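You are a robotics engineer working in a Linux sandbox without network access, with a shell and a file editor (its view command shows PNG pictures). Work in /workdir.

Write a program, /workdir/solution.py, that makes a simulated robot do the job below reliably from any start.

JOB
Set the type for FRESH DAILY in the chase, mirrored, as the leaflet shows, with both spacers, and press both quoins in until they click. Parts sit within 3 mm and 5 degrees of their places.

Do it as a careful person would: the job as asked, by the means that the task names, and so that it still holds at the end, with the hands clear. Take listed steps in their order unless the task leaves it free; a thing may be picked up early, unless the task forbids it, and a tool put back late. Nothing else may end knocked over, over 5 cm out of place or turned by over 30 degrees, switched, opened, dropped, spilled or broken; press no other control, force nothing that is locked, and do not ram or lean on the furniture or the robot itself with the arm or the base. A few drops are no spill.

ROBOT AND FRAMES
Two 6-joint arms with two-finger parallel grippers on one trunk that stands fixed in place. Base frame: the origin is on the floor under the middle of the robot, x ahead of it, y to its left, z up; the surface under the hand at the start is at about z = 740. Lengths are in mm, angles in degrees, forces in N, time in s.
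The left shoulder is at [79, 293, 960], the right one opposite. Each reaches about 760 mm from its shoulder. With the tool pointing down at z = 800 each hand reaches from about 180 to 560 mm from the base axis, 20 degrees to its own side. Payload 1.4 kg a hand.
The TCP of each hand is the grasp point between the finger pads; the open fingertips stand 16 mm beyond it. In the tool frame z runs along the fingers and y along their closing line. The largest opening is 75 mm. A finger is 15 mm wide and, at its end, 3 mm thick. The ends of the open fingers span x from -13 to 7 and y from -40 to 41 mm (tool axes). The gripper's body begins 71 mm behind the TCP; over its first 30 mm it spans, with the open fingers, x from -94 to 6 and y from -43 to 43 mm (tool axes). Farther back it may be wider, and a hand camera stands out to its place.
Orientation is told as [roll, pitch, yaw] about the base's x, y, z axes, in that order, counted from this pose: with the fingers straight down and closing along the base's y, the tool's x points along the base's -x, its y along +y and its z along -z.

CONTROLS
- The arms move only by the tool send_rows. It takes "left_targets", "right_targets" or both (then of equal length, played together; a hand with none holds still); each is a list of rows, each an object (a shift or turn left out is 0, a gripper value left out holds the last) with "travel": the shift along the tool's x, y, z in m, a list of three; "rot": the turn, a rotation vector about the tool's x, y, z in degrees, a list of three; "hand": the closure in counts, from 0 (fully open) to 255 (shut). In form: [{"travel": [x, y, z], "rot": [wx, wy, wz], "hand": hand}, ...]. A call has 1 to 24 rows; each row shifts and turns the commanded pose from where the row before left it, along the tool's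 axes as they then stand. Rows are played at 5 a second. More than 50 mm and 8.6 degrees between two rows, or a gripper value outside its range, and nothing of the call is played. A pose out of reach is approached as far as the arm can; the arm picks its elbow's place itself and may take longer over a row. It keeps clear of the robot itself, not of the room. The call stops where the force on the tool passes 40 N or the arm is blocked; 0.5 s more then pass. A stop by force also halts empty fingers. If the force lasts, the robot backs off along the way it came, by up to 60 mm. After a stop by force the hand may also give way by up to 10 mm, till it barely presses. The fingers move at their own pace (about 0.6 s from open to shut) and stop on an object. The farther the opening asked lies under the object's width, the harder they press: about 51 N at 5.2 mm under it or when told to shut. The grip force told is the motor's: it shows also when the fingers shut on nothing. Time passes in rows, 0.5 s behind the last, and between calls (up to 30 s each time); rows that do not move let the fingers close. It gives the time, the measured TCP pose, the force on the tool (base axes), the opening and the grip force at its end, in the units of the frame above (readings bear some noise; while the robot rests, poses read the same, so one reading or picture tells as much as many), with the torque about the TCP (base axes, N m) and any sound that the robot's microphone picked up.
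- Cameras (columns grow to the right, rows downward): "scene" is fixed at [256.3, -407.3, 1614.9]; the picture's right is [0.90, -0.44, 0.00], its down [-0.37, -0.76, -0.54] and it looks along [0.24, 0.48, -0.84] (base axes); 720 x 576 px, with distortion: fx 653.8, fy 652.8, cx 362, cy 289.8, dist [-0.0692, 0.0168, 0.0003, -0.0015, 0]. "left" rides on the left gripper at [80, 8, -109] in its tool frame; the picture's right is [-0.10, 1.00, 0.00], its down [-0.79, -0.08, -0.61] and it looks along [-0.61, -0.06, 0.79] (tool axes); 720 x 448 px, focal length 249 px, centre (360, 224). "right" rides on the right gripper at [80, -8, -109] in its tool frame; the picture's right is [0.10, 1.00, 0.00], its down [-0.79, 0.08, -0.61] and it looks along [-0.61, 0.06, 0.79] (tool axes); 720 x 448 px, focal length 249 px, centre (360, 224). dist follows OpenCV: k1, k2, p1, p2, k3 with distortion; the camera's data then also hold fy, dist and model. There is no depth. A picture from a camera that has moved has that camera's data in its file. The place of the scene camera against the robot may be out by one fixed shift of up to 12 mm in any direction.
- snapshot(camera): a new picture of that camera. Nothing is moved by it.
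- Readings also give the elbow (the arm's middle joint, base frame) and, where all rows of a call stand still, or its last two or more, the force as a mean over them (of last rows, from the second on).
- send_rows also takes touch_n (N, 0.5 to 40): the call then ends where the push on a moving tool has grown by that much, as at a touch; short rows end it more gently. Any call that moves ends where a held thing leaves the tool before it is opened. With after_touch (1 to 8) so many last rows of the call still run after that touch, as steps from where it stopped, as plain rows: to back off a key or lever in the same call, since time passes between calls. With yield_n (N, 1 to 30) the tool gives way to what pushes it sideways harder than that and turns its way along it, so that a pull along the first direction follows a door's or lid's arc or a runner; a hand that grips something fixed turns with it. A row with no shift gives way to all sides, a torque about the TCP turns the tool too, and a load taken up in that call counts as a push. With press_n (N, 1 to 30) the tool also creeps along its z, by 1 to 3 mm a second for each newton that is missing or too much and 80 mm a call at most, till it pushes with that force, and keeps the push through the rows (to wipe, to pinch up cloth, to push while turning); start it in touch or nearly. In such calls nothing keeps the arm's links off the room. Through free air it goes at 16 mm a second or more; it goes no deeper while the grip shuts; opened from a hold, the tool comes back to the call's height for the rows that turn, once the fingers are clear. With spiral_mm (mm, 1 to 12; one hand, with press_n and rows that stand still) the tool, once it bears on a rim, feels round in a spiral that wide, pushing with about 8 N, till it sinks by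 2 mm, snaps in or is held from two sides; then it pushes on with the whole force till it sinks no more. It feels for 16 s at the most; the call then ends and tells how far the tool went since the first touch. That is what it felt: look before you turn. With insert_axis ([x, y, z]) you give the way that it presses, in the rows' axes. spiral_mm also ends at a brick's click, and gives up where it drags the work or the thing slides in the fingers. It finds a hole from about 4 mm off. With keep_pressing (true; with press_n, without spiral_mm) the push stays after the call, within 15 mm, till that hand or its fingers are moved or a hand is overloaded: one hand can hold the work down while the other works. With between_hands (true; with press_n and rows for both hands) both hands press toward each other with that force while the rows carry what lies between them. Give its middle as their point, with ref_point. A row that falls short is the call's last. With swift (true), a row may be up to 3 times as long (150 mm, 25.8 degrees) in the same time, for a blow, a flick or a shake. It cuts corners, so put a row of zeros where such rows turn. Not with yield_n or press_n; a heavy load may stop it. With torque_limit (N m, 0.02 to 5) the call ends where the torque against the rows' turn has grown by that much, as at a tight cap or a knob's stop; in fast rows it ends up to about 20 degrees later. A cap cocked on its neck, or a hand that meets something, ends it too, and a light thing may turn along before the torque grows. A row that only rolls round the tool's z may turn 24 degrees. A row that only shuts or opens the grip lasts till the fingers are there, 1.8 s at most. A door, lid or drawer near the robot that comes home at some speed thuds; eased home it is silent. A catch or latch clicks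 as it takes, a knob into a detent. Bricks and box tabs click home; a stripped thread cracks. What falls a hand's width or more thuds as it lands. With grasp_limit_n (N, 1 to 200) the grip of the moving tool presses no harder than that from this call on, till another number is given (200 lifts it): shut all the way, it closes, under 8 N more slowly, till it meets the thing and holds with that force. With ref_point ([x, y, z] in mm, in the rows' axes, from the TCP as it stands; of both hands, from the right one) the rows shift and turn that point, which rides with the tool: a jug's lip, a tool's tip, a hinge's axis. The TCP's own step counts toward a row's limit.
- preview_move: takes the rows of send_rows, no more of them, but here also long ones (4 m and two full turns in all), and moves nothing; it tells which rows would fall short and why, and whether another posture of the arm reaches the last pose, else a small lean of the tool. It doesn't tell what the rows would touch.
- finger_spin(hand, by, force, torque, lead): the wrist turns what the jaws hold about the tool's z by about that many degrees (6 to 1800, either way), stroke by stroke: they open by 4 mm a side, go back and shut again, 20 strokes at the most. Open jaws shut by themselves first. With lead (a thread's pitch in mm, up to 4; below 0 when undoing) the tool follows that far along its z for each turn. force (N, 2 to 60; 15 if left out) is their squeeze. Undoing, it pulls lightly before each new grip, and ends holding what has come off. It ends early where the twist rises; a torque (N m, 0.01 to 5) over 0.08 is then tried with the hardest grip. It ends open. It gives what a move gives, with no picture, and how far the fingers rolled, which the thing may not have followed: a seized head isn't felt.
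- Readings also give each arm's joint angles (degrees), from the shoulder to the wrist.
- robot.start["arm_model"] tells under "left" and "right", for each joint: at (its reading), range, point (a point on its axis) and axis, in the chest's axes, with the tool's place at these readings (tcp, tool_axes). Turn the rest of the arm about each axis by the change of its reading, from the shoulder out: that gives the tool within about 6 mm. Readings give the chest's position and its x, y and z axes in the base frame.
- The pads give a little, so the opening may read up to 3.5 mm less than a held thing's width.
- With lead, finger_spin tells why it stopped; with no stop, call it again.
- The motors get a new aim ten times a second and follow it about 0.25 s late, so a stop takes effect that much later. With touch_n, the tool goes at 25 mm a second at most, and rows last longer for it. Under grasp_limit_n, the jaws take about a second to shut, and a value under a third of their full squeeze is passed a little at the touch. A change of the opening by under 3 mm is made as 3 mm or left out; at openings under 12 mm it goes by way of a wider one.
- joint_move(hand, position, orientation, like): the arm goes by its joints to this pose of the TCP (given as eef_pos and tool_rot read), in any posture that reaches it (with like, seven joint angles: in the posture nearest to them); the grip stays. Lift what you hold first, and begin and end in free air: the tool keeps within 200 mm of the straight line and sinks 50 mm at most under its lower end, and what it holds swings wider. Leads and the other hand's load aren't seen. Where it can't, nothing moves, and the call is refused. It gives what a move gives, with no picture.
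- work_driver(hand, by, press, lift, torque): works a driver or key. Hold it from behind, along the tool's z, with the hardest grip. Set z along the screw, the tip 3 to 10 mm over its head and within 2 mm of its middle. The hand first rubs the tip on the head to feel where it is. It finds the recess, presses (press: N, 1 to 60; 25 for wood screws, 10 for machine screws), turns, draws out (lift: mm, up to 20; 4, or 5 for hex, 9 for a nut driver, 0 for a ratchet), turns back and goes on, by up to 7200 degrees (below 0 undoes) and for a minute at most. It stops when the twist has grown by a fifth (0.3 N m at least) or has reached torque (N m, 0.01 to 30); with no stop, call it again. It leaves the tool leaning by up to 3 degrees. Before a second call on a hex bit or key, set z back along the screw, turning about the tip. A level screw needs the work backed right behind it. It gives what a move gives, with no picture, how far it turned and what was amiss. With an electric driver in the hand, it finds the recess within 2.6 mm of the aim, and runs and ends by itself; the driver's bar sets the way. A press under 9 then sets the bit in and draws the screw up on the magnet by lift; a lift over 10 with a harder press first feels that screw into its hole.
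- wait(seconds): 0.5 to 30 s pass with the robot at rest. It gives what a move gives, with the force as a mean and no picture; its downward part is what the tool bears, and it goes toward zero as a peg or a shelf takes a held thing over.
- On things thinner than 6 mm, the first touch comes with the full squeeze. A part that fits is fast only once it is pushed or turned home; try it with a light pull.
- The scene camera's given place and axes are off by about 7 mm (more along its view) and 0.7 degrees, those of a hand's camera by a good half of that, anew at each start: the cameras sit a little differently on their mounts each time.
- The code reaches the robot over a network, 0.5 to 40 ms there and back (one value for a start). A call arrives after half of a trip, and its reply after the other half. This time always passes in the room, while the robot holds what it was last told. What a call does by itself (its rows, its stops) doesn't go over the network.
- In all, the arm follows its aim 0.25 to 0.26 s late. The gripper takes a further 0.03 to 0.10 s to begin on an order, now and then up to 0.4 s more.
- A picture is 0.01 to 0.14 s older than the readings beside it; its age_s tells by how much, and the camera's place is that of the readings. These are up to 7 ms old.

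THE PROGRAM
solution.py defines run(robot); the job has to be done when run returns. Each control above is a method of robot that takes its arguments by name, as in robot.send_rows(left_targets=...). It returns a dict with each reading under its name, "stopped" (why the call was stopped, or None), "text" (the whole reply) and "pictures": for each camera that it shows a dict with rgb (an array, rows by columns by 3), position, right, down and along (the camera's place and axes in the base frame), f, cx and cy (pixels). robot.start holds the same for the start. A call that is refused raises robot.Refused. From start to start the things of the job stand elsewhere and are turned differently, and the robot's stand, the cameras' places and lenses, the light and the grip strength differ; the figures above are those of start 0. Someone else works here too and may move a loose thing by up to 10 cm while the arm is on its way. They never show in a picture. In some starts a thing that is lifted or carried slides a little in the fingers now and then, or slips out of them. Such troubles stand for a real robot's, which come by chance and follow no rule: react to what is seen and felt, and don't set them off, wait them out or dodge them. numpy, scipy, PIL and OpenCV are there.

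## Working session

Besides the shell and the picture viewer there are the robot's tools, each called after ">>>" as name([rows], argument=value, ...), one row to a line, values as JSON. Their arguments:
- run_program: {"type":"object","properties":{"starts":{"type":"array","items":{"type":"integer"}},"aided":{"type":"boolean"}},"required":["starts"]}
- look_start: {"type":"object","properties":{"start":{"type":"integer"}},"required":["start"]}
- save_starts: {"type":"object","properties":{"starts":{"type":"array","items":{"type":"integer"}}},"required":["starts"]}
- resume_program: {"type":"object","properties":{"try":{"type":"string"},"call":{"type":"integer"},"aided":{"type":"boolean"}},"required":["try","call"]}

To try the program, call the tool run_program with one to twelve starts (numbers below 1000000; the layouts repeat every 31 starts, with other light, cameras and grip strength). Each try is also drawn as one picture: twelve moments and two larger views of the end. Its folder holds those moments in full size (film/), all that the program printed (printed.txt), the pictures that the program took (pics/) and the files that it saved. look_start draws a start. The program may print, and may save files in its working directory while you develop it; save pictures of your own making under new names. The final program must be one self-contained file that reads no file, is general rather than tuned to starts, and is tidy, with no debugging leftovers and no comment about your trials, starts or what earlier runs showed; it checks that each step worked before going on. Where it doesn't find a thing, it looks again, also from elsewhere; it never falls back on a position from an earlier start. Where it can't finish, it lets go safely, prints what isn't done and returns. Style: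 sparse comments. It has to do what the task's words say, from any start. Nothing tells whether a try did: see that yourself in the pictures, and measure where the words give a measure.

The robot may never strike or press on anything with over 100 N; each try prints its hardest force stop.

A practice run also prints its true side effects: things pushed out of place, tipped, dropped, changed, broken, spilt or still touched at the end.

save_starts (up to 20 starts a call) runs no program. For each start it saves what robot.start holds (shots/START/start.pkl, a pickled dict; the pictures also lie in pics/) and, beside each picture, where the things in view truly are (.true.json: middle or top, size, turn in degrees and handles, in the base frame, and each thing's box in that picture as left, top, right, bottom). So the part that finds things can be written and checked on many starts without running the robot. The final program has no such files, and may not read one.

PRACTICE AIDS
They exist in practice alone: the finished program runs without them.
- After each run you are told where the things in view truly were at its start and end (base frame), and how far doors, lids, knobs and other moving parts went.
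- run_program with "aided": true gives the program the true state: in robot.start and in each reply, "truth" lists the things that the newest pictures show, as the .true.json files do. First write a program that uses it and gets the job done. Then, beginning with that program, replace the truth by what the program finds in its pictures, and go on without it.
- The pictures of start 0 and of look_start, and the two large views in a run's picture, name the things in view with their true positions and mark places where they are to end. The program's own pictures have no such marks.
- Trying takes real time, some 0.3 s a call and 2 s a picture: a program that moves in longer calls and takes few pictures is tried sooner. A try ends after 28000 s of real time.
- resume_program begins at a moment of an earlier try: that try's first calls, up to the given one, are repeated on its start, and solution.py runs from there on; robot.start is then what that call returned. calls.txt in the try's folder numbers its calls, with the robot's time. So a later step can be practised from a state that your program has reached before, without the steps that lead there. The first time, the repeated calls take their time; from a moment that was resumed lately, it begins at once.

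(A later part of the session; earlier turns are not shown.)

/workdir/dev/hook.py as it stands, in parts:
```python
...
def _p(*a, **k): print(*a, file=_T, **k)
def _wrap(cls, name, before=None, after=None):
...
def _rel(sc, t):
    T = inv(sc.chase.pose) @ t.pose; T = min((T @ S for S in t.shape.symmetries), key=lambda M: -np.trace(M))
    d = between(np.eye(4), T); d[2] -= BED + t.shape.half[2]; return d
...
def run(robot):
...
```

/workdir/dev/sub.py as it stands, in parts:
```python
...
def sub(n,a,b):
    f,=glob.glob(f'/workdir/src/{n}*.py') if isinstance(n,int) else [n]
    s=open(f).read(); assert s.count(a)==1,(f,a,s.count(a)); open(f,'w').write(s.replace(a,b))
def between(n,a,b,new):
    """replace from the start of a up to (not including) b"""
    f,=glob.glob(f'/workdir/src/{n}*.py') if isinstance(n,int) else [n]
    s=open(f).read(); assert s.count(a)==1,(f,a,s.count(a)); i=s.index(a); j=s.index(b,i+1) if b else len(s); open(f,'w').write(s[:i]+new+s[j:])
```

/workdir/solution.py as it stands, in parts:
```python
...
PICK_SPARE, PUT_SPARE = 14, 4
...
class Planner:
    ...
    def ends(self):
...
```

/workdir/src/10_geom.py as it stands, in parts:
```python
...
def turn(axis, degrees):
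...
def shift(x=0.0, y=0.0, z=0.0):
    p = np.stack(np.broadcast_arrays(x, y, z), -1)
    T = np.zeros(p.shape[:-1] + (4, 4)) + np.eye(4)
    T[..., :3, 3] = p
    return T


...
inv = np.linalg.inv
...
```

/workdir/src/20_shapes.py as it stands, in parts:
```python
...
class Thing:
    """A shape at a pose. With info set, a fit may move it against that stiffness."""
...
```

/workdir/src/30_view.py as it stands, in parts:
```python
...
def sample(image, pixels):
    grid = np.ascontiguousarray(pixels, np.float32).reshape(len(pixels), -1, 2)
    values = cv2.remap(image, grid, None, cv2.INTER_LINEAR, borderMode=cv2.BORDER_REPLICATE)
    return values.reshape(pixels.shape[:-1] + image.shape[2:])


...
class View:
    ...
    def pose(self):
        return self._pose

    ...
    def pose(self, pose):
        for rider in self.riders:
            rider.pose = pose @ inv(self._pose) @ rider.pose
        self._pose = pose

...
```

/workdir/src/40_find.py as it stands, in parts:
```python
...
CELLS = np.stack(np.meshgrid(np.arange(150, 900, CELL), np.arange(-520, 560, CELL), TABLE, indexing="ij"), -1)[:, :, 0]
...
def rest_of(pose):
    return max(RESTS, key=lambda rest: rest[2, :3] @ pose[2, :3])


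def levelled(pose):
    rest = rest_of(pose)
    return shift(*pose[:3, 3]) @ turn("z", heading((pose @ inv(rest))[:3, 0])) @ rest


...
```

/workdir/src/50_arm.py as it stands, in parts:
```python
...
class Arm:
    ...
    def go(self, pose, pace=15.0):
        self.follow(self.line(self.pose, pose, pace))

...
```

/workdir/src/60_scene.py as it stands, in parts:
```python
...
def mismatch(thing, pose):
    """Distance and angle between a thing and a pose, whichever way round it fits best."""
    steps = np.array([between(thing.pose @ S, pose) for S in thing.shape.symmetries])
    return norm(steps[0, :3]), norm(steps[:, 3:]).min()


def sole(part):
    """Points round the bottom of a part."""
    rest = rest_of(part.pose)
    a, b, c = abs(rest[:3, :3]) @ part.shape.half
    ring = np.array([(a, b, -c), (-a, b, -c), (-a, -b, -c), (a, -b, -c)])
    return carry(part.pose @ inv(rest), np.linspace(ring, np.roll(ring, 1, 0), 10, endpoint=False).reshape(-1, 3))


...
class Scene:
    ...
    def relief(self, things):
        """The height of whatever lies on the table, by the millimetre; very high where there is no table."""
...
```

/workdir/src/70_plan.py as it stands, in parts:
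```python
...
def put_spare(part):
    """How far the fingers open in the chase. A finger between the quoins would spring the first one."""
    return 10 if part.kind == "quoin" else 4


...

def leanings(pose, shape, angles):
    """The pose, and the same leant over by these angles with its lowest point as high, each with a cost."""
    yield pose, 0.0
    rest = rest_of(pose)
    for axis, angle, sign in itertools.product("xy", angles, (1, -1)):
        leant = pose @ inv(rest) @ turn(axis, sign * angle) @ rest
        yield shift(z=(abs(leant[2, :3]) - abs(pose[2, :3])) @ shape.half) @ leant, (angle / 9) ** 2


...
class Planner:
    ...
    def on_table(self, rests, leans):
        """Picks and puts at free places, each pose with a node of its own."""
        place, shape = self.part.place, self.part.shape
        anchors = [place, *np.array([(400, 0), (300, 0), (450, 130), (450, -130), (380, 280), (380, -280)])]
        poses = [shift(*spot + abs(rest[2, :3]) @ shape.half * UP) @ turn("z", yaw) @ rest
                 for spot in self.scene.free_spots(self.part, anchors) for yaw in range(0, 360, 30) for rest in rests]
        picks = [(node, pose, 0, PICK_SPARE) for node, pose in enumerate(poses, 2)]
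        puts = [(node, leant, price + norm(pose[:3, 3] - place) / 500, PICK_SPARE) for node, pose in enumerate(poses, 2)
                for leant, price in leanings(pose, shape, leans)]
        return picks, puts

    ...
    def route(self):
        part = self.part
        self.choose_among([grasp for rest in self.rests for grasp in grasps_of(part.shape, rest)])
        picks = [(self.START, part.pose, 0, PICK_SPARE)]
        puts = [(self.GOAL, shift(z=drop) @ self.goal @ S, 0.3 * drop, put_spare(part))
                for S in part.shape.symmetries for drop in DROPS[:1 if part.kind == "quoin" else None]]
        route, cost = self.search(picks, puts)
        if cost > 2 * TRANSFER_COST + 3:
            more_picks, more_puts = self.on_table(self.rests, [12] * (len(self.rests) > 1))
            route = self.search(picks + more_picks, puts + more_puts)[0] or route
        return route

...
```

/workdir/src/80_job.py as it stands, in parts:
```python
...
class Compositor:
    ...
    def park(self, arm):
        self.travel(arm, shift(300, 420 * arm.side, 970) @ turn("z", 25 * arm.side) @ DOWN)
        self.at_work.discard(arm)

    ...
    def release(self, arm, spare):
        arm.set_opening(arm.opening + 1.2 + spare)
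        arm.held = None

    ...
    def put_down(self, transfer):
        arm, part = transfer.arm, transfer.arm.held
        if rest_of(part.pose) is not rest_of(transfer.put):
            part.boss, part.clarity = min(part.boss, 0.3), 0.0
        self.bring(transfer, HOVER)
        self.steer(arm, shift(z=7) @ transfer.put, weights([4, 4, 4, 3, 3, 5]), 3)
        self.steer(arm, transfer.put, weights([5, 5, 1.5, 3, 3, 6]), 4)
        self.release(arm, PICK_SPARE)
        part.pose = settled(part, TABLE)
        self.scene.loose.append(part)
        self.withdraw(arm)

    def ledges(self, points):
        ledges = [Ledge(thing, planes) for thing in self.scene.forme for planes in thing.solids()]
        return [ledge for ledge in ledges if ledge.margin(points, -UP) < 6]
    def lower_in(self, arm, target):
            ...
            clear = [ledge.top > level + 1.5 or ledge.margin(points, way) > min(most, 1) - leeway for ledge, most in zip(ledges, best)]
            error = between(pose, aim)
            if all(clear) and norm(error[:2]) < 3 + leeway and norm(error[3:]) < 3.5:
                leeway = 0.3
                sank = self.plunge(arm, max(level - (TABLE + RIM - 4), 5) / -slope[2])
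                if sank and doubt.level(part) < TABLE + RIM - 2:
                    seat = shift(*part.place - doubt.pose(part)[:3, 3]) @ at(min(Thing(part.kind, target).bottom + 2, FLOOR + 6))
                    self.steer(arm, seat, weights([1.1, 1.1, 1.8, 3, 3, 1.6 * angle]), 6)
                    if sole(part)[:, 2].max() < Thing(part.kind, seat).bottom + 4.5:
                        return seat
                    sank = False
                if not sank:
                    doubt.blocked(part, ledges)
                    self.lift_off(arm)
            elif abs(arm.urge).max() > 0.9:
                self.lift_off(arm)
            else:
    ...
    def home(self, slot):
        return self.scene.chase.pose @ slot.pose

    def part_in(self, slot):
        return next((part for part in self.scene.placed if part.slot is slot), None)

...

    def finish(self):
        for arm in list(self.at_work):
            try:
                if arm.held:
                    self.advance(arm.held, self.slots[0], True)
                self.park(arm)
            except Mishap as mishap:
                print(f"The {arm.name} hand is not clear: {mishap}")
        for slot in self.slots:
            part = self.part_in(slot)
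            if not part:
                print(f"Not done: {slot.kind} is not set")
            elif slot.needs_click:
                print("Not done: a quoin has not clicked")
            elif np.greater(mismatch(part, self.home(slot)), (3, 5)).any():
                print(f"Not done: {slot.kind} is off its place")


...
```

```bash
cd /workdir && cat src/30_view.py src/40_find.py
```

```text
# ---------------------------------------------------------------- pictures and model fitting

TABLE_COLOUR = np.array([100.0, 60.0, 45.0], np.float32)
CONTRAST = np.array([[0.35, 0.45, 0.2], [0.9, -1.8, 0.9], [0.8, 0, -0.8]], np.float32) / TABLE_COLOUR


def tones(colour):
    """Redness, warmth and brightness of colours that are balanced on the table."""
    r, g, b = np.moveaxis(np.log(np.maximum(colour, 0) + 3), -1, 0)
    return r - 2 * g + b, r - b, g - np.log(63)


def likeness(tone, material):
    red, warm, light = tone
    if material == BARE:
        return ramp(abs(red - 0.25), 0.26, 0.12) * ramp(warm, 0.3, 0.5)
    if material == WOOD:
        return ramp(red, 0.22, -0.02) * ramp(warm, 0.2, 0.6)
    if material == RED:
        return ramp(red, 0.1, 0.7)
    if material == DARK:
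        return ramp(red + warm, 0.85, 0.25) * ramp(light, 0.9, -0.1)
    if material == BRASS:
        return ramp(warm - red, 0, 0.33) * ramp(red + warm, 0.75, 0.35) * ramp(light, -1, 0.4)
    return ramp(light, -0.3, 0.8) * ramp(red + warm, 0.7, 0.25)


def colour_balance(rgb):
    colour = cv2.blur(rgb.astype(np.float32), (3, 3))[::3, ::3].reshape(-1, 3)
    red, warm, _ = tones(colour)
    table = colour[(warm > 0.4) & (red > 0) & (red < 0.5)]
    return TABLE_COLOUR / np.median(table, 0) if len(table) > 500 else np.ones(3, np.float32)


def sample(image, pixels):
    grid = np.ascontiguousarray(pixels, np.float32).reshape(len(pixels), -1, 2)
    values = cv2.remap(image, grid, None, cv2.INTER_LINEAR, borderMode=cv2.BORDER_REPLICATE)
    return values.reshape(pixels.shape[:-1] + image.shape[2:])


def hidden(points, eye, solids, margin):
    """Which points lie behind or within the margin of the convex solids, seen from the eye."""
    result = np.zeros(len(points), bool)
    for planes in solids:
        at_eye = planes[:, :3] @ eye + planes[:, 3] - margin
        at_points = planes[:, :3] @ points.T + planes[:, 3:] - margin
        near = np.flatnonzero((at_points[at_eye > 0] < 0).all(0))
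        if len(near):
            a, b = at_points[:, near], at_eye[:, None]
            crossing = a / (a - b + 1e-9)
            result[near] |= np.where(a > 0, crossing, 0).max(0) < np.where(b > 0, crossing, 1).min(0)
    return result


class View:
    """A hand camera's picture and pose, and what rides with that hand."""

    def __init__(self, picture, balance=None):
        own = colour_balance(picture["rgb"])
        balance = own if balance is None else balance * own[1] / balance[1]
        self.image = cv2.GaussianBlur(picture["rgb"] * balance.astype(np.float32), (0, 0), 0.6)
        axes = np.array([picture["right"], picture["down"], picture["along"]]).T
        self._pose = frame(Rotation.from_matrix(axes).as_matrix(), picture["position"])
        self.focal = picture["f"]
        self.centre = np.array([picture["cx"], picture["cy"]]) - 0.5
        self.riders = []
        self.info = None

    @property
    def pose(self):
        return self._pose

    @pose.setter
    def pose(self, pose):
        for rider in self.riders:
            rider.pose = pose @ inv(self._pose) @ rider.pose
        self._pose = pose

    @property
    def place(self):
        return self.pose[:3, 3]

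    def materials(self):
        tone = tones(self.image)
        return np.array([likeness(tone, material) for material in MATERIALS], np.float32)

    def project(self, points):
        local = (points - self.place) @ self.pose[:3, :3]
        return np.clip(local[..., :2] / np.maximum(local[..., 2:], 1e-3), -3, 3) * self.focal + self.centre

    def ground(self, pixels, z):
        """The points at height z that these pixels show."""
        rays = (pixels - self.centre) / self.focal @ self.pose[:3, :2].T + self.pose[:3, 2]
        return self.place + rays * (z - self.place[2]) / np.minimum(rays[..., 2:], -0.05)

    def inside(self, pixels, border=3):
        return ((pixels > border) & (pixels < np.array(self.image.shape[1::-1]) - 1 - border)).all(-1)

    def sees(self, points, things=(), margin=1.0, own=None):
        flat = points.reshape(-1, 3)
        seen = self.inside(self.project(flat))
        for thing in (*self.riders, *things):
            if thing is not own:
                seen[seen] = ~hidden(flat[seen], self.place, thing.solids(), margin)
        return seen.reshape(points.shape[:-1])

    def shows(self, points, material):
        return likeness(tones(sample(self.image, self.project(points))), material)

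    def sharpness(self, point):
        """Pixels to a level millimetre at the point, the worse way."""
        pixels = self.project(point + np.array([[0, 0, 0], [1, 0, 0], [0, 1, 0]]))
        return np.linalg.svd(pixels[1:] - pixels[0], compute_uv=False)[1]


class Outline:
    """The edges of one thing that one view shows."""

    def __init__(self, view, thing, others):
        self.view, self.thing = view, thing
        shape, R = thing.shape, thing.pose[:3, :3]
        points = carry(thing.pose, shape.points)
        facing = np.einsum("nfk,nk->nf", shape.normals, (view.place - points) @ R) > 0
        case = facing @ [1, 2] - 1
        upward = shape.normals @ R[2]
        rows = np.arange(len(points))
        face = np.where(case == 2, upward.argmax(1), case)
        weight = np.where(case < 0, 0, shape.weights[rows, case])
        weight[(case == 2) & (upward.max(1) < 0.7)] = 0
        if thing.kind == "quoin":
            weight[upward[rows, face] < 0.3] *= 0.3  # its upright faces mirror the table
        keep = weight > 0
        if thing not in view.riders:
            keep[keep] = ~hidden(points[keep], view.place, thing.solids(), -0.3)
            keep[keep] = view.sees(points[keep], filter(self.may_hide, others), own=thing)
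        points, rows, face, weight = points[keep], rows[keep], face[keep], weight[keep]
        self.points, self.tangents, self.material = shape.points[rows], shape.tangents[rows], shape.material[rows]
        self.crease = case[rows] == 2
        pixels = view.project(points)
        run = view.project(points + self.tangents @ R.T) - pixels
        normal = unit(run)[:, ::-1] * [1, -1]
        first, second = (((view.project(points + 0.1 * shape.across[rows, f] @ R.T) - pixels) * normal).sum(1) * 10
                         for f in (face, 1 - face))
        self.outward = -np.sign(first)
        narrow = np.where(self.crease, np.minimum(abs(first), abs(second)), abs(first))
        clear = np.where((self.material == RED) | (thing in view.riders), 1, 0.1 + 0.9 * ramp(narrow, 1.5, 4))
        self.weight = weight * clear * np.minimum(1, norm(run))

    def may_hide(self, other):
        a, b = self.thing.place - self.view.place, other.place - self.view.place
        reach = norm(self.thing.shape.half) / norm(a) + norm(other.shape.half) / norm(b)
        return norm(unit(a) - unit(b)) < 1.1 * reach

    def lay(self):
        """Where the edges should be in the picture, and which way they run."""
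        pixels = self.view.project(carry(self.thing.pose, self.points))
        run = unit(self.view.project(carry(self.thing.pose, self.points + 0.1 * self.tangents)) - pixels)
        self.normal = run[:, ::-1] * [1, -1] * self.outward[:, None]
        return pixels, run

    def search(self, reach):
        """Find each edge in the picture within so many pixels of where it should be."""
        pixels, run = self.lay()
        offsets = np.arange(-reach - 2, reach + 2.1, 0.5)
        line = pixels[:, None] + self.normal[:, None] * offsets[:, None]
        profile = sum(sample(self.view.image, line + run[:, None] * along) for along in (-1.5, -0.5, 0.5, 1.5)) / 4
        contrast = profile @ CONTRAST.T
        slope = norm(contrast[:, 4:-2] - contrast[:, 2:-4])
        like = np.zeros(profile.shape[:2])
        for material in np.unique(self.material):
            like[self.material == material] = likeness(tones(profile[self.material == material]), material)
        light = np.log(contrast[..., 0] + 0.1)
        step = np.where(self.crease[:, None], (light[:, :-8] - light[:, 8:]) * (0.2 + like[:, :-8]),
                        like[:, :-8] - like[:, 8:] + 0.15 * like[:, :-8])
        before, peak, after = slope[:, :-2], slope[:, 1:-1], slope[:, 2:]
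        quality = (peak >= before) * (peak > after) * np.sqrt(peak / (contrast[:, 4:-4, 0] + 0.3)) * np.clip(step, 0, 0.7)
        best = np.arange(len(pixels)), np.argmax(quality * np.exp(-(offsets[4:-4] / reach) ** 2), 1)
        before, peak, after = before[best], peak[best], after[best]
        offset = offsets[4:-4][best[1]] + np.clip(0.25 * (after - before) / (2 * peak - before - after + 1e-6), -1, 1)
        self.found = pixels + self.normal * offset[:, None]
        self.trust = ramp(quality[best], 0.02, 0.2)

    def misses(self, points):
        return ((self.view.project(points) - self.found) * self.normal).sum(-1)


def adjust(views, things, others=(), reaches=(6, 4, 2.5, 1.5)):
    """Move the views and things that have info set until the things' edges lie on those in the pictures."""
    free = [x for x in (*views, *things) if x.info is not None]
    slot = {x: slice(6 * i, 6 * i + 6) for i, x in enumerate(free)}
    priors = {x: x.pose for x in free}
    outlines = []
    for count, reach in enumerate(reaches):
        if count in (0, len(reaches) - 2):
            outlines = [Outline(view, thing, [*things, *others]) for view in views for thing in things]
            outlines = [o for o in outlines if len(o.points)]
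        for outline in outlines:
            outline.search(reach)
        for scale in (0.5, 0.3, 0.25) if free else ():
            H, g = np.zeros((6 * len(free),) * 2), np.zeros(6 * len(free))
            for x in free:
                H[slot[x], slot[x]], g[slot[x]] = x.info, x.info @ between(priors[x], x.pose)
            for o in outlines:
                points = carry(o.thing.pose, o.points)
                miss, *nudged = o.misses(points + 0.01 * np.eye(4, 3, -1)[:, None])
                slope = (nudged - miss).T * 100
                weight = o.weight * o.trust / (1 + (miss / (scale * reach)) ** 2) ** 2 / max(1, reach / 3)
                parts = [(slot[x], sign * np.c_[slope, np.radians(np.cross(points - x.place, slope))])
                         for x, sign in ((o.thing, 1), (o.view, -1)) if x in slot]
                for a, A in parts:
                    g[a] += A.T @ (weight * miss)
                    for b, B in parts:
                        H[a, b] += A.T @ (weight[:, None] * B)
            step = -np.linalg.solve(H, g)
            for x in free:
                x.pose = moved(x.pose, step[slot[x]])
    for thing in things:
        own = [o for o in outlines if o.thing is thing]
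        thing.seen = sum(o.weight.sum() for o in own)
        hits = sum(o.weight @ (np.exp(-o.misses(carry(thing.pose, o.points)) ** 2) * (o.trust > 0.15)) for o in own)
        thing.support = hits / max(thing.seen, 1e-6)
    for x in free:
        x.info = None


# ---------------------------------------------------------------- finding things in a picture

PATCH = np.stack(np.meshgrid(np.arange(-24.0, 25), np.arange(-24.0, 25), 0.0), -1)[:, :, 0]
CELL = 10.0
CELLS = np.stack(np.meshgrid(np.arange(150, 900, CELL), np.arange(-520, 560, CELL), TABLE, indexing="ij"), -1)[:, :, 0]
YAWS = np.arange(0, 360, 6)
RESTS = [np.eye(4), turn("x", 90), turn("y", 90), turn("x", 180), turn("x", -90), turn("y", -90)]
LEVEL = stiffness([5, 5, 0.01, 0.01, 0.01, 10])


def rest_of(pose):
    return max(RESTS, key=lambda rest: rest[2, :3] @ pose[2, :3])


def levelled(pose):
    rest = rest_of(pose)
    return shift(*pose[:3, 3]) @ turn("z", heading((pose @ inv(rest))[:3, 0])) @ rest


def standard(values):
    return unit(values - values.mean(-1, keepdims=True))


def glyph_at(name, points):
    return sample(SHAPES[name].glyph, (points[..., :2] + 24) * 10).astype(np.float32)


def ink(view, points):
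    """1 on a red stroke, 0 on wood and about a third on the table."""
    return ramp(tones(sample(view.image, view.project(points)))[0], -0.07, 0.8)


@functools.cache
def glyph_templates():
    templates = []
    for name, R in itertools.product(TYPE_CASE, turn("z", YAWS)[:, :3, :3]):
        face = (abs(PATCH @ R) <= SHAPES[name].half).all(-1)
        templates.append(cv2.GaussianBlur(glyph_at(name, PATCH @ R) + 0.25 * ~face, (0, 0), 1.3).ravel())
    return standard(np.array(templates, np.float32))


def glyph_match(view, thing):
    """How well the red on a block's face agrees with its letter."""
    ray = (thing.place - view.place) @ thing.pose[:3, :3]
    depths = np.linspace(0, 0.7 * RELIEF, 3) / max(-ray[2], 0.3 * norm(ray))
    expected = np.max([glyph_at(thing.kind, PATCH + depth * ray) for depth in depths], 0)
    points = carry(thing.pose, PATCH + FACE * UP)
    block = hidden((points + 30 * unit(points - view.place)).reshape(-1, 3), view.place, thing.solids(), 0)
    expected = np.maximum(expected, 0.33 * ~block.reshape(expected.shape))
    expected = cv2.GaussianBlur(expected, (0, 0), max(0.6, norm(ray) / view.focal))
    face = (abs(PATCH) <= (19, 15, 0)).all(-1)
    return standard(expected[face]) @ standard(ink(view, points)[face])


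def boss_evidence(view, quoin):
    """Above zero where the brass boss is on the face that the pose gives it, below where it is opposite."""
    evidence = 0.0
    for sign in (1, -1):
        spots = [[(x + dx, dy, sign * 11.25 - BOSS / 2) for dx in (-2, 0, 2) for dy in (-2, 0, 2)] for x in (0, -11, 11)]
        spots = carry(quoin.pose, np.array(spots))
        pixels = view.project(spots)
        facing = sign * quoin.pose[:3, 2] @ unit(view.place - spots[0, 4])
        if view.sees(spots).all():
            red, warm, _ = tones(sample(view.image, pixels).mean(1))
            yellow = (warm - red) / 2
            size = 18 * facing * view.focal / norm(view.place - quoin.place)
            evidence += sign * ramp(size, 3, 10) * np.clip((yellow[0] - yellow[1:].mean()) / 0.12 - 1, -0.7, 2)
    return evidence


def patches(view, material, z):
    """Outlines of the patches of a material, as if they lay at height z."""
    mask = cv2.morphologyEx(np.uint8(view.materials[material] > 0.5), cv2.MORPH_CLOSE, np.ones((3, 3)))
    for contour in cv2.findContours(mask, cv2.RETR_LIST, cv2.CHAIN_APPROX_SIMPLE)[0]:
        if cv2.contourArea(contour, oriented=True) < -20 and view.inside(contour, 0).all():
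            outline = view.ground(contour[:, 0], z)
            if view.sharpness(outline.mean(0)) > 0.35:
                yield outline


def rectangle(outline):
    """Middle, heading, length and width of the smallest rectangle round an outline."""
    middle, (a, b), angle = cv2.minAreaRect(outline[:, :2].astype(np.float32))
    return np.r_[middle, outline[0, 2]], angle + 90 * (b > a), max(a, b), min(a, b)


def lies_on_table(view, middle, yaw, length, width):
    ring = np.array([(x, y, 0) for x, y in arc(0, 0, 0.6 * length + 18, 0.6 * width + 18, 0, 345)])
    return view.shows(carry(shift(*middle) @ turn("z", yaw), ring), BARE).mean() > 0.5


def fitted(view, thing, others, info=LEVEL):
    thing.info = info
    adjust([view], [thing], others, (4, 2.5, 1.5))
    thing.clarity = view.sharpness(thing.place)
    thing.score = glyph_match(view, thing) * (0.8 + 0.2 * thing.support) if thing.kind in TYPE_CASE else thing.support
    return thing


def letter_guesses(view, middle):
    middles = middle + PATCH[20:29:2, 20:29:2].reshape(-1, 3)
    seen = standard(ink(view, middles[:, None] + PATCH.reshape(-1, 3)))
    scores = (glyph_templates() @ seen.T).reshape(len(TYPE_CASE), -1)
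    for index in np.argsort(-scores.max(1))[:3]:
        if scores[index].max() > max(0.55, scores.max() - 0.06):
            yaw, spot = divmod(scores[index].argmax(), len(middles))
            yield Thing(list(TYPE_CASE)[index], shift(*middles[spot, :2], TABLE + FACE) @ turn("z", YAWS[yaw]))


def bar_guesses(view, outline, kinds):
    for kind, rest in itertools.product(kinds, RESTS[:1 if "short spacer" in kinds else 3]):
        x, y, height = 2 * abs(rest[:3, :3]) @ SHAPES[kind].half
        z = TABLE + (height if kind == "quoin" else 0.7 * height)
        middle, yaw, length, width = rectangle(view.ground(view.project(outline), z))
        if abs(np.log((length + 2) / max(x, y))) < 0.22 and 0.65 * min(x, y) < width + 2 < 1.3 * min(x, y) + height:
            yield Thing(kind, shift(*middle[:2], TABLE + height / 2) @ turn("z", yaw + 90 * (y > x)) @ rest)


def unexplained(view, outline, things):
    return view.sees(outline, things, 2.5).mean() > 0.7


def find_parts(view, known):
    """The loose parts in a view that are not among the known things."""
    found = []
    for material, z, kinds in ((RED, 27, None), (BRIGHT, 15, ("quoin", "long spacer")), (DARK, 9, ("short spacer",))):
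        for outline in patches(view, material, TABLE + z):
            box = rectangle(outline)
            if 18 < box[2] < 165 and box[3] < 45 and unexplained(view, outline, known + found) and lies_on_table(view, *box):
                guesses = bar_guesses(view, outline, kinds) if kinds else letter_guesses(view, box[0])
                best = max((fitted(view, guess, known) for guess in guesses), key=lambda t: t.score, default=None)
                if best and best.score > (0.3 if kinds else 0.5):
                    found.append(best)
    return found


def best_shift(view, things, others, radius):
    """The shift in pixels that best lays the things' outlines on the picture, their middle and the match."""
    outlines = [o for o in (Outline(view, thing, others) for thing in things) if len(o.points)]
    weight = sum(o.weight @ ~o.crease for o in outlines)
    if weight < 8:
        return np.zeros(2), things[0].place, 0.0
    steps = np.arange(-radius, radius + 1, 2)
    shifts = np.stack(np.meshgrid(steps, steps), -1).reshape(-1, 2)
    total = np.zeros(len(shifts))
    for o in outlines:
        pixels, _ = o.lay()
        for material, sign in itertools.product(np.unique(o.material[~o.crease]), (1, -1)):
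            rows = (o.material == material) & ~o.crease
            total += sign * o.weight[rows] @ sample(view.materials[material], (pixels - 2 * sign * o.normal)[rows, None] + shifts)
    best = np.argmax(total * (1 - 0.15 * (norm(shifts) / radius) ** 2))
    return shifts[best], np.vstack([carry(o.thing.pose, o.points) for o in outlines]).mean(0), total[best] / weight


def find_chase(view):
    guesses = []
    for outline in patches(view, BRIGHT, TABLE + BED):
        middle, yaw, length, width = rectangle(outline)
        if 125 < length < 225 and 65 < width < 140:
            guesses += [Thing("chase", shift(*middle[:2], TABLE) @ turn("z", yaw + half)) for half in (90, -90)]
    for guess in guesses:
        guess.info = stiffness([10, 10, 10, 4, 4, 10])
        adjust([view], [guess], reaches=(12, 8, 5, 3, 2, 1.5))
    return max((g for g in guesses if g.support > 0.5), key=lambda g: g.support, default=None)



@functools.cache
def skin(kind):
    """Points all over a part, their normals and their materials."""
    shape, points, normals = SHAPES[kind], [], []
    for rest in RESTS:
        *sides, top = abs(rest[:3, :3]) @ shape.half
        for x, y in itertools.product(*(np.linspace(-h, h, 2 * round(h / 2.4) + 1)[1::2] for h in sides)):
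            points.append((x, y, top) @ rest[:3, :3])
            normals.append(rest[2, :3])
    points, normals = np.array(points, np.float32), np.array(normals, np.float32)
    materials = np.full(len(points), shape.material[0])
    if kind in TYPE_CASE:
        materials[(normals[:, 2] > 0.5) & (glyph_at(kind, points) > 0)] = RED
    return points, normals, materials


def paint(image, points, value):
    cv2.fillConvexPoly(image, cv2.convexHull(np.int32(np.round(points))), float(value))


def novelty(view, materials, known):
    """By material and pixel: above zero where it shows on nothing that is known, below where it does not show."""
    like = view.materials[materials]
    like = np.maximum(like, 0.65 * like.max(0))
    claimed = np.zeros(like.shape[1:], np.float32)
    for thing in known:
        if thing.shape.material[0] in materials or thing.kind == "chase" and BRIGHT in materials:
            paint(claimed, view.project(thing.corners()), 0.8)
    pixels = np.moveaxis(np.indices(claimed.shape)[::-1], 0, -1)
    free = view.sees(view.ground(pixels, TABLE))
    return dict(zip(materials, (2 * like - 1) * (1 - claimed * (like > 0.5)) * free))


def find_fallen(kind, views, known, relief, seeds):
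    """A part that may lie in any way and on anything. Its likeliest poses are bred from random ones and then fitted."""
    points, normals, materials = skin(kind)
    maps = [novelty(view, np.unique(materials), known) for view in views]
    random = np.random.default_rng(0)

    def height(spots):
        return sample(relief, spots[..., :2] - CELLS[0, 0, :2])

    def dropped(poses):
        spots = carry(poses.astype(np.float32), points)
        return shift(z=(height(spots) - spots[..., 2]).max(1)) @ poses

    def merit(poses):
        total, spots = 0.0, carry(poses.astype(np.float32), points)
        for view, by_material in zip(views, maps):
            eyes = carry(inv(poses), view.place[None])[:, 0]
            area = np.maximum(eyes @ normals.T, 0) / norm(eyes)[:, None] ** 3
            pixels = view.project(spots)
            for material, image in by_material.items():
                total += (area * sample(image, pixels))[:, materials == material].sum(1)
        return total

    places = [random.normal(seed[:3, 3], 25, (300, 3)) for seed in seeds]
    for view, by_material in zip(views, maps):
        pixels = np.argwhere(cv2.erode(np.max(list(by_material.values()), 0), np.ones((5, 5))) > 0.25)[:, ::-1]
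        spots = view.ground(pixels, TABLE + 18)
        spots = random.permutation(spots[norm(spots - view.place) < 2 * (view.place[2] - TABLE)])[:30000]
        if len(spots):
            places.append(spots[height(spots) < TABLE + 50][:700])
    places = np.vstack(places)
    guesses = list(seeds)
    for rest in RESTS[:6 if kind in TYPE_CASE else 3]:
        poses = dropped(shift(*places.T) @ turn("z", random.uniform(0, 360, len(places))) @ rest)
        for spread in np.geomspace(1, 0.1, 9):
            best = poses[np.argsort(-merit(poses))[:40]]
            poses = np.repeat(best, 12, 0)
            steps = random.normal(size=(len(poses), 6)) * (8, 8, 0, 20, 20, 25) * spread
            steps[::2, 3:5] = 0
            poses[:, :3, :3] = Rotation.from_rotvec(steps[:, 3:], degrees=True).as_matrix() @ poses[:, :3, :3]
            poses = np.concatenate([best, dropped(shift(*steps.T[:3]) @ poses)])
        guesses += [*best[::13], *dropped(levelled(best[0])[None])]
    things = [Thing(kind, pose) for pose in guesses]
    for thing in things:
        thing.info = LEVEL if thing.flat else stiffness([4, 4, 4, 10, 10, 10])
        adjust(views, [thing], known, (8, 5, 3, 2, 1.5))
    merits = merit(np.array([thing.pose for thing in things]))
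    for thing, share in zip(things, merits / abs(merits).max()):
        thing.score = thing.support * ramp(thing.seen, 0, 40) + 0.4 * share + 0.06 * thing.flat
        thing.clarity = max(view.sharpness(thing.place) for view in views)
    best = max(things, key=lambda thing: thing.score)
    return best if best.support > 0.35 and best.seen > 20 else None
```

```bash
cd /workdir && cat dev/build.sh dev/sub.py dev/tplan.py dev/sum.sh dev/t2.sh; ls dev; cat dev/hook*.py; grep -n "variants" -A8 bak/021/70_plan.py | head -70
```

```text
#!/bin/bash
# usage: build.sh [maxcalls] [extra.py]   (no args: final program)
cd /workdir
python3 - "$@" <<'P'
import glob,sys
s='\n\n'.join(open(f).read().strip('\n')+'\n' for f in sorted(glob.glob('src/*.py')))
if sys.argv[1:]:
    s+=f'\n_MAXCALLS = {sys.argv[1]}\n'+open('dev/hook.py').read()+''.join(open(f).read() if f.endswith('.py') else '\n_RESUME=(%r,%s)\n'%tuple(f.split(':')) for f in sys.argv[2:])
open('solution.py','w').write(s);compile(s,'s','exec');print(s.count('\n'),'lines')
P
import glob
def sub(n,a,b):
    f,=glob.glob(f'/workdir/src/{n}*.py') if isinstance(n,int) else [n]
    s=open(f).read(); assert s.count(a)==1,(f,a,s.count(a)); open(f,'w').write(s.replace(a,b))
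def between(n,a,b,new):
    """replace from the start of a up to (not including) b"""
    f,=glob.glob(f'/workdir/src/{n}*.py') if isinstance(n,int) else [n]
    s=open(f).read(); assert s.count(a)==1,(f,a,s.count(a)); i=s.index(a); j=s.index(b,i+1) if b else len(s); open(f,'w').write(s[:i]+new+s[j:])
from lib import *
import types
Arm.anchor=lambda s:None
for s in map(int,sys.argv[1:]) if sys.argv[1:] else range(31):
    robot=types.SimpleNamespace(start=pickle.load(open(f'shots/{s}/start.pkl','rb')))
    arms=[Arm(robot,h) for h in SIDE];sc=Scene();sc.loose=true_layout(s)
    P=[t.place+[200,170,-14] for t in sc.loose if t.kind=='P']+[t.place+[125,-235,-14] for t in sc.loose if t.kind=='T']
    c=P[0];sc.chase=Thing('chase',shift(*c))
    sc.bare=(CELLS[...,0]>c[0]-280)&(CELLS[...,1]>c[1]-290)&(CELLS[...,1]<c[1]+430)&(CELLS[...,0]<c[0]+np.where(abs(CELLS[...,1]-c[1])<210,150,280));sc.note_leaflet()
    out=[];t0=time.time();n=0
    for slot in layout():
        kind=slot.kind;part=next((t for t in sc.loose if t.kind==kind),None);goal=sc.chase.pose@slot.pose;pre=''
        if not part: continue
        r=Planner(sc,arms,part,goal).route();n+=len(r)
        if not r:
            r=Planner(sc,arms,part,goal).aside()
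            if r: pre='ASIDE'+describe(r[0],part.pose)+',';part.pose=r[0].put;r=Planner(sc,arms,part,goal).route()
        out.append(kind[0]+' '+pre+(','.join(map(describe,r,[part.pose]+[levelled(t.put) for t in r]))+('v%d'%round(r[-1].put[2,3]-goal[2,3]) if r[-1].put[2,3]>goal[2,3]+3 else '') if r else 'NONE'))
        sc.loose.remove(part);part.pose=goal;sc.placed.append(part)
    print(s,c[:2],n,'%.0fs'%(time.time()-t0),' '.join(out),flush=True)
#!/bin/bash
# one line a step
/workdir/dev/tr.sh "$@" | grep "STATE\|PLAN\|MISHAP\|PUSH\|BLOCKED\|TEXT\|SEEK\|FALLEN\|REFIT" | sed -E 's/.*PUSH.*/P/; s/.*BLOCKED.*/B/; s/.*REFIT (.).*/r\1/; s/.*TEXT ([0-9]+) .*heard: ([a-z]+).*/<\2>/; s/.*TEXT ([0-9]+) (.{0,70}).*/<\1 \2>/; s/.*MISHAP in (.{0,60}).*/!! \1/; s/ from \[([-0-9]+)[.0-9]* ([-0-9]*)[.0-9]* [^]]*\] to \[([-0-9]+)[.0-9]* ([-0-9]*)[.0-9]* [^]]*\]/ \1,\2>\3,\4/g; s/PLAN //; s/ tilt / /g; s/right /r/g; s/left /l/g; s/\/0//g' | paste -sd' ' | sed 's/STATE /\n/g' | uniq | cut -c1-${W:-200}
#!/bin/bash
/workdir/dev/tr.sh "$@" | paste -sd' ' | sed -E 's/ (#|PLAN|SET|MISHAP|TEXT|PUSH|BLOCKED)/\n\1/g; s/ch(\.[0-9]+)\/[0-9]+/c\1/g; s/grip\./g./g' | tr -s ' ' | cut -c1-${W:-140}
a.png
b.png
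ba.py
ba2.py
back.py
bias.py
build.sh
chaseba.py
ex1.py
ex2.py
ex3.py
ex4.py
ex5.py
exbase.py
exq.py
fingerba.py
forme.py
fr.py
fr2.py
fr3.py
glyph.py
hook.py
kin.py
kin0.py
lay.py
lib.py
m0.png
m1.png
m2.png
m3.png
m4.png
meas.py
mont.py
partba.py
plot.py
poses5.pkl
probe.py
rect.py
show.py
show2.py
sub.py
sum.sh
t.py
t2.sh
tfind.py
tplan.py
tr.sh


# ---- development hooks
import pickle, time, traceback
np.set_printoptions(suppress=True, precision=1, linewidth=220)
_T = open('trace.txt', 'w', buffering=1); _V = []; _J = []; _N = [0]; _C = []
def _p(*a, **k): print(*a, file=_T, **k)
def _wrap(cls, name, before=None, after=None):
    f = getattr(cls, name)
    def g(*a, **k):
        s = before(*a, **k) if before else None
        try: r = f(*a, **k)
        except Mishap as e:
            if not hasattr(e, 'seen'): e.seen = 1; _p('  MISHAP in', name, e)
            raise
        try:
            if after: after(r, s, *a, **k)
        except Exception as e: _p('HOOK', name, e)
        return r
    setattr(cls, name, g)
def _rel(sc, t):
    T = inv(sc.chase.pose) @ t.pose; T = min((T @ S for S in t.shape.symmetries), key=lambda M: -np.trace(M))
    d = between(np.eye(4), T); d[2] -= BED + t.shape.half[2]; return d
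def _rec(tag):
    def f(view, s, sc, arm, *a):
        _V.append(dict(n=_N[0], tag=tag, arm=arm.name, pose=view.pose, q=arm.q, mount=arm.mount, opening=arm.opening, hand=view.riders[0].pose, balance=arm.balance,
                       things=[(t.kind, t.pose, t.support, t.seen) for t in sc.things], nforme=len(sc.forme), held=arm.held and (arm.held.kind, arm.held.pose), truth=_N[1:]))
        if tag == 'look': _p(f'  #{_N[0]} look {arm.name} t={arm.reply["clock"]:.0f} corr', between(s, arm.pose), ' '.join(f'{t.kind[0]}{t.support*10:.0f}' for t in sc.in_view(view) + sc.forme[:1]), 'n', len(sc.loose))
        else: _p(f'    #{_N[0]} corr', between(s, arm.pose), f'ch{sc.chase.support:.2f}/{sc.chase.seen:.0f}', end='' if arm.held else '\n')
    return f
_wrap(Scene, 'look', lambda sc, arm, *a: arm.pose, _rec('look'))
_wrap(Scene, 'track', lambda sc, arm: arm.pose, _rec('track'))
def _grip(r, s, c, arm, view):
    _V[-1]['held'] = (arm.held.kind, arm.held.pose); d = between(s, arm.grip)
    _p(f' grip{arm.held.support:.2f}', d[[0, 2, 4]], 'at', _rel(c.scene, arm.held), 'F', np.array(arm.reply[arm.name + '_force']).round())
_wrap(Compositor, 'check_grip', lambda c, arm, view: arm.grip, _grip)
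_wrap(Compositor, 'steer', None, lambda r, s, c, arm, target, *a, **k: _p(f'   steer miss {r:.1f}', between(arm.held.pose if arm.held else arm.pose @ TIP, target)))
_wrap(Arm, 'jog', lambda arm, *a, **k: arm.q, lambda r, s, arm, change: _p('      jog', change, arm.q - s))
_wrap(Arm, 'play', lambda arm, *a, **k: arm.q, lambda r, s, arm, cmds, **k: _J.append((_N[0], arm.name, s, np.array(cmds), arm.q, arm.neutral.copy(), arm.friction.copy(), np.r_[arm.reply[arm.name + '_force'], arm.reply[arm.name + '_moment']])))
_wrap(Arm, 'push', None, lambda r, s, arm, f: _p('   PUSH', f, 'read', _J[-2][-1][:3], 'moved', between(forward(arm.side, _J[-2][2]), forward(arm.side, _J[-2][4]))))
_wrap(Doubt, 'blocked', None, lambda r, s, d, *a: _p('   BLOCKED', d.steps[d.costs.argmin()], round(d.costs.min())))
_wrap(Scene, 'measure_forme', None, lambda r, s, sc, *a: _p('SET', ' '.join(f'{t.kind[0]}{_rel(sc, t)[[0, 1, 5]]}{t.support*10:.0f}' for t in sc.placed)))
def _desc(t, pick):
    a, b = pick @ t.grasp, t.put @ t.grasp; f = lambda T: round(np.degrees(np.arctan2(-T[2, 0], -T[2, 2]))); l = lambda T: round(np.degrees(np.arccos(min(1, abs(T[2, :3]).max()))))
    return f"{t.arm.name} w{t.width} tilt {f(a)}/{l(pick)}>{f(b)}/{l(t.put)} from {pick[:3, 3]} to {t.put[:3, 3]}"
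_wrap(Planner, 'route', None, lambda r, s, p: _p('PLAN', p.part.kind, ' ; '.join(map(_desc, r, [p.part.pose] + [levelled(t.put) for t in r]))))
_wrap(Compositor, '__init__', None, lambda r, s, c, *a: _C.append(c))
class _P(pickle.Pickler):
    def persistent_id(s, o):
        if isinstance(o, _Robot): return 'robot'
        if isinstance(o, Shape):
            for k, v in SHAPES.items():
                if v is o: return 'S' + k
        if isinstance(o, type) and globals().get(o.__name__) is o: return 'C' + o.__name__
class _U(pickle.Unpickler):
    def persistent_load(s, i): return s.robot if i == 'robot' else SHAPES[i[1:]] if i[0] == 'S' else globals()[i[1:]]
def _save(c, *a): _p(f'STATE {_N[0]}'); _P(open(f'state{_N[0]}.pkl', 'wb')).dump(c)
_wrap(Compositor, 'step', _save)
_wrap(Compositor, 'seek', lambda c, kind, last=None: _p('SEEK', kind, last and last.place))
_wrap(Scene, 'refit', lambda sc, v, t: (t.support, _rel(sc, t)), lambda r, s, sc, v, t: _p(f'  REFIT {t.kind} {s[0]:.2f}/{t.seen:.0f}', s[1][[0, 1, 5]], _rel(sc, t)[[0, 1, 5]]))
_ff = find_fallen
def find_fallen(*a):
    for v in a[1]: v.__dict__.pop('materials', None)
    _P(open(f'fallen{_N[0]}.pkl', 'wb')).dump((a, _N[1:])); r = _ff(*a)
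    _p('FALLEN', _N[0], r and (r.kind, r.place, r.pose[2, :3], round(r.support, 2), round(r.seen))); return r
_RESUME = None
class _Stop(Exception): pass
class _Robot:
    def __init__(s, r): s.r = r; s.start = r.start; s.Refused = r.Refused
    def __getattr__(s, name):
        def f(**k):
            if _N[0] >= _MAXCALLS: raise _Stop()
            _N[0] += 1; r = getattr(s.r, name)(**k)
            if 'truth' in r: _N[1:] = [r['truth']]
            if r['stopped'] or any(w in r['text'] for w in ('click', 'thud', 'sound', 'heard', 'out of reach')): _p('  TEXT', _N[0], r['stopped'], [l for l in r['text'].split('\n') if not l.startswith(('left_', 'right_', 'chest', 'clock'))])
            return r
        return f
_run = run
def run(robot):
    try:
        if _RESUME:
            u = _U(open('/workdir/runs/%s/state%d.pkl' % _RESUME, 'rb')); u.robot = _Robot(robot); c = u.load(); _N[0] = _RESUME[1]; _C.append(c); c.work()
        else: _run(_Robot(robot))
    except _Stop: print('stopped by limit')
    except Exception: e = "\n".join(l for l in traceback.format_exc().split("\n") if "^^" not in l and "~~" not in l); _p(e[-900:]); print(e[-200:])
    finally:
        pickle.dump(dict(V=_V, J=_J), open('log.pkl', 'wb')); print('cpu', round(time.process_time()))
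34:def variants(pose, shape, axes, angles, price):
35-    yield pose, 0.0
36-    for axis, angle, sign in itertools.product(axes, angles, (1, -1)):
37-        yield leaning(pose, shape, axis, sign * angle), price * angle
38-
39-
40-class Stations:
41-    """Poses at which a part may be taken or let go, with the cost of each arm and grasp there."""
42-
--
98:        starts = [*variants(pose, shape, "xy", (8, 16), 0.45), *list(variants(pose, shape, "z", (12, 24, 36), 0.4))[1:]]
99-        picks = [(self.START, pose, price, PICK_SPARE) for pose, price in starts]
100-        puts = [(self.GOAL, shift(z=drop) @ pose @ S, price + 0.3 * drop, PUT_SPARE)
101:                for pose, price in variants(self.goal, shape, "y" * (self.part.kind == "long spacer"), (4, 8, 12), 0.6)
102-                for S in shape.symmetries for drop in np.linspace(0, MOST_DROP, 5)]
103-        return picks, puts
104-
105-    def stopovers(self):
106-        place, shape = self.part.place, self.part.shape
107-        anchors = [place, *np.array([(400, 0), (300, 0), (450, 130), (450, -130), (380, 280), (380, -280)])]
108-        poses = [shift(*spot + abs(rest[2, :3]) @ shape.half * UP) @ turn("z", yaw) @ rest
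109-                 for spot in self.scene.free_spots(self.part, anchors) for yaw in range(0, 360, 30) for rest in self.rests]
--
112:                for leant, price in variants(pose, shape, "xy" * (len(self.rests) > 1), (12,), 0.15)]
113-        return picks, puts
114-
115-    def search(self, picks, puts):
116-        picks, puts = Stations(self, picks), Stations(self, puts)
117-        for _ in range(400):
118-            to_go = np.full(max(picks.nodes.max(), self.GOAL) + 1, np.inf, np.float32)
119-            to_go[self.GOAL] = 0
120-            for _ in range(5):
```

```bash
cd /workdir && cat > /tmp/e.py <<'E'
import sys; sys.path.insert(0,'dev')
from sub import *
between(70,'def leanings(','class Stations','''def leanings(pose, shape, axes, angles):
    """The pose, and the same leant over by these angles with its lowest point as high, each with a cost."""
    yield pose, 0.0
    rest = rest_of(pose)
    for axis, angle, sign in itertools.product(axes, angles, (1, -1)):
        leant = pose @ inv(rest) @ turn(axis, sign * angle) @ rest
        yield shift(z=(abs(leant[2, :3]) - abs(pose[2, :3])) @ shape.half) @ leant, (angle / 9) ** 2


''')
sub(70,'in leanings(pose, shape, leans)]','in leanings(pose, shape, "xy", leans)]')
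sub(70,'''        puts = [(self.GOAL, shift(z=drop) @ self.goal @ S, 0.3 * drop, put_spare(part))
                for S in''','''        puts = [(self.GOAL, shift(z=drop) @ goal @ S, 4 * price + 0.3 * drop, put_spare(part))
                for goal, price in leanings(self.goal, part.shape, "y", (4, 8, 12) if part.kind == "long spacer" else ())
                for S in''')
sub(80,'''                    if sole(part)[:, 2].max() < Thing(part.kind, seat).bottom + 4.5:''',
'''                    if sole(part)[:, 2].max() < sole(Thing(part.kind, seat))[:, 2].max() + 4:''')
sub(80,'''            self.scene.loose.append(part)

    def advance''','''            self.scene.loose.append(part)
        if part in self.locked:
            self.locked.remove(part)

    def advance''')
between(80,'    def finish(self):','def run(robot)','''    def let_go(self, arm):
        """Lay down what the hand still holds, if need be from wherever the attempt at it ends."""
        part = arm.held
        try:
            self.advance(part, self.slots[0], True)
        except Mishap:
            if arm.held:
                part.pose = arm.pose @ arm.grip
                below = sample(self.scene.relief(self.scene.things), sole(part)[:, :2] - CELLS[0, 0, :2]).max()
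                arm.go(shift(z=min(0, below + 2 - part.bottom)) @ arm.pose, 6)
                self.release(arm, PICK_SPARE)

    def finish(self):
        for arm in list(self.at_work):
            try:
                if arm.held:
                    self.let_go(arm)
                self.park(arm)
            except Mishap as mishap:
                print(f"The {arm.name} hand is not clear: {mishap}")
        for slot in self.slots:
            part = self.part_in(slot)
            if not part:
                print(f"Not done: {slot.kind} is not set")
            elif np.greater(mismatch(part, self.home(slot)), (3, 5)).any():
                print(f"Not done: {slot.kind} is off its place")
        if self.clicks < 2:
            print("Not done: the quoins have not both clicked")


''')
sub(40,'''    places = np.vstack(places)
''','''    if not places:
        return None
    places = np.vstack(places)
''')
sub('dev/hook.py',"lambda sc, v, t: (t.support, _rel(sc, t)), lambda r, s, sc, v, t:","lambda sc, v, t, b: (t.support, _rel(sc, t)), lambda r, s, sc, v, t, b:")
sub('dev/hook.py',"_wrap(Compositor, '__init__'","""_wrap(Planner, 'aside', None, lambda r, s, p: _p('PLAN ASIDE', p.part.kind, ' ; '.join(map(_desc, r, [p.part.pose] + [levelled(t.put) for t in r]))))
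_wrap(Compositor, '__init__'""")
E
python3 /tmp/e.py && grep -n "needs" src/*.py; bash dev/build.sh 1900 && PYTHONPATH=dev python3 dev/tplan.py 3 20 1 29 26 0
```

```text
src/50_arm.py:7:# By joint, in degrees: the lead that overcomes friction, its growth with reach, and what a kick needs on top.
2097 linesTraceback (most recent call last):
  File "/workdir/dev/tplan.py", line 1, in <module>
    from lib import *
  File "/workdir/dev/lib.py", line 4, in <module>
    for _f in sorted(glob.glob('/workdir/src/*.py')): exec(compile(open(_f).read(),_f,'exec'))
                                                      ~~~~^^^^^^^^^^^^^^^^^^^^^^^^^^^^^^^^^^^^
  File "/workdir/src/10_geom.py", line 10, in <module>
    import cv2
ModuleNotFoundError: No module named 'cv2'
```

```bash
cd /workdir && echo $PYTHONPATH && grep -n "def let_go" src/80_job.py && python3 dev/tplan.py 3 20 1 29 26 0
```

```text
503:    def let_go(self, arm):
3 [595. -28.] 20 4s s r14:20 l r18:-10/12 F r22:20,r22:34 R l26:48v6 E r36:0,r24:41v6 S l24:41v6 H l28:41v6 D l36:0,r36:-20 A l36:48,r36:-20 I r15:27v6 L l22:27v6 Y l36:-30 q r38:41>-37/12,r18:27 q r38:41>-37/12,r18:20
20 [595. -28.] 17 4s s r14:20 l r18:-20/8 F r22:48,r22:34 R l26:20,r26:41v6 E r24:41v6 S l24:41v6 H l28:41v6 D r36:-20 A l36:10,r36:-20 I r15:27v6 L l36:-30 Y l30:27v6 q ASIDEr40:41,r38:41>-37/12,r18:27 q r38:-30>48/12,r18:20
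1 [ 595. -128.] 20 3s s r14:20 l r18:-10/8 F r22:27 R l26:0,r26:27v6 E r24:34v6 S r24:34v6 H r28:34v6 D l36:34,r36:-10 A r36:-20 I r15:20v6 L l36:10,r36:-20 Y l36:10,r36:-20 q r38:-30>48/12,r18:20 q r38:34>-44/12,r18:10
29 [ 595. -128.] 24 3s s r14:10 l r18:10/8 F r36:10,r22:27 R l36:54,r26:27v6 E r24:34v6 S l36:0,r24:34v6 H r28:34v6 D r27:20 A l36:20,r36:-20 I r36:41,r36:-20v4 L l36:20,r36:-20 Y l30:41,r36:-20 q r38:41>-37/12,r18:20 q r38:0,r38:-30>48/12,r18:10
26 [595. -28.] 17 3s s r14:20 l l18:-20/8 F r22:34 R l26:48v6 E r24:41v6 S l24:41v6 H r28:54v6 D r27:27 A r30:27v6 I r15:27v6 L l36:-30 Y l36:48 q l24:0,l38:-30>48/12,r18:27 q r38:41>-37/12,r18:20
0 [545. -28.] 20 3s s l14:0,r14:10 l r18:-20/4 F r22:27,r36:-20 R l26:0,r36:-20 E r36:41,r24:34v6 S l36:48 H l28:27v6 D r27:20 A l36:27 I r15:20v6 L l22:27v6 Y l36:-20 q l38:41>-37/12,r38:-10 q r38:41>-37/12,r18:10
```

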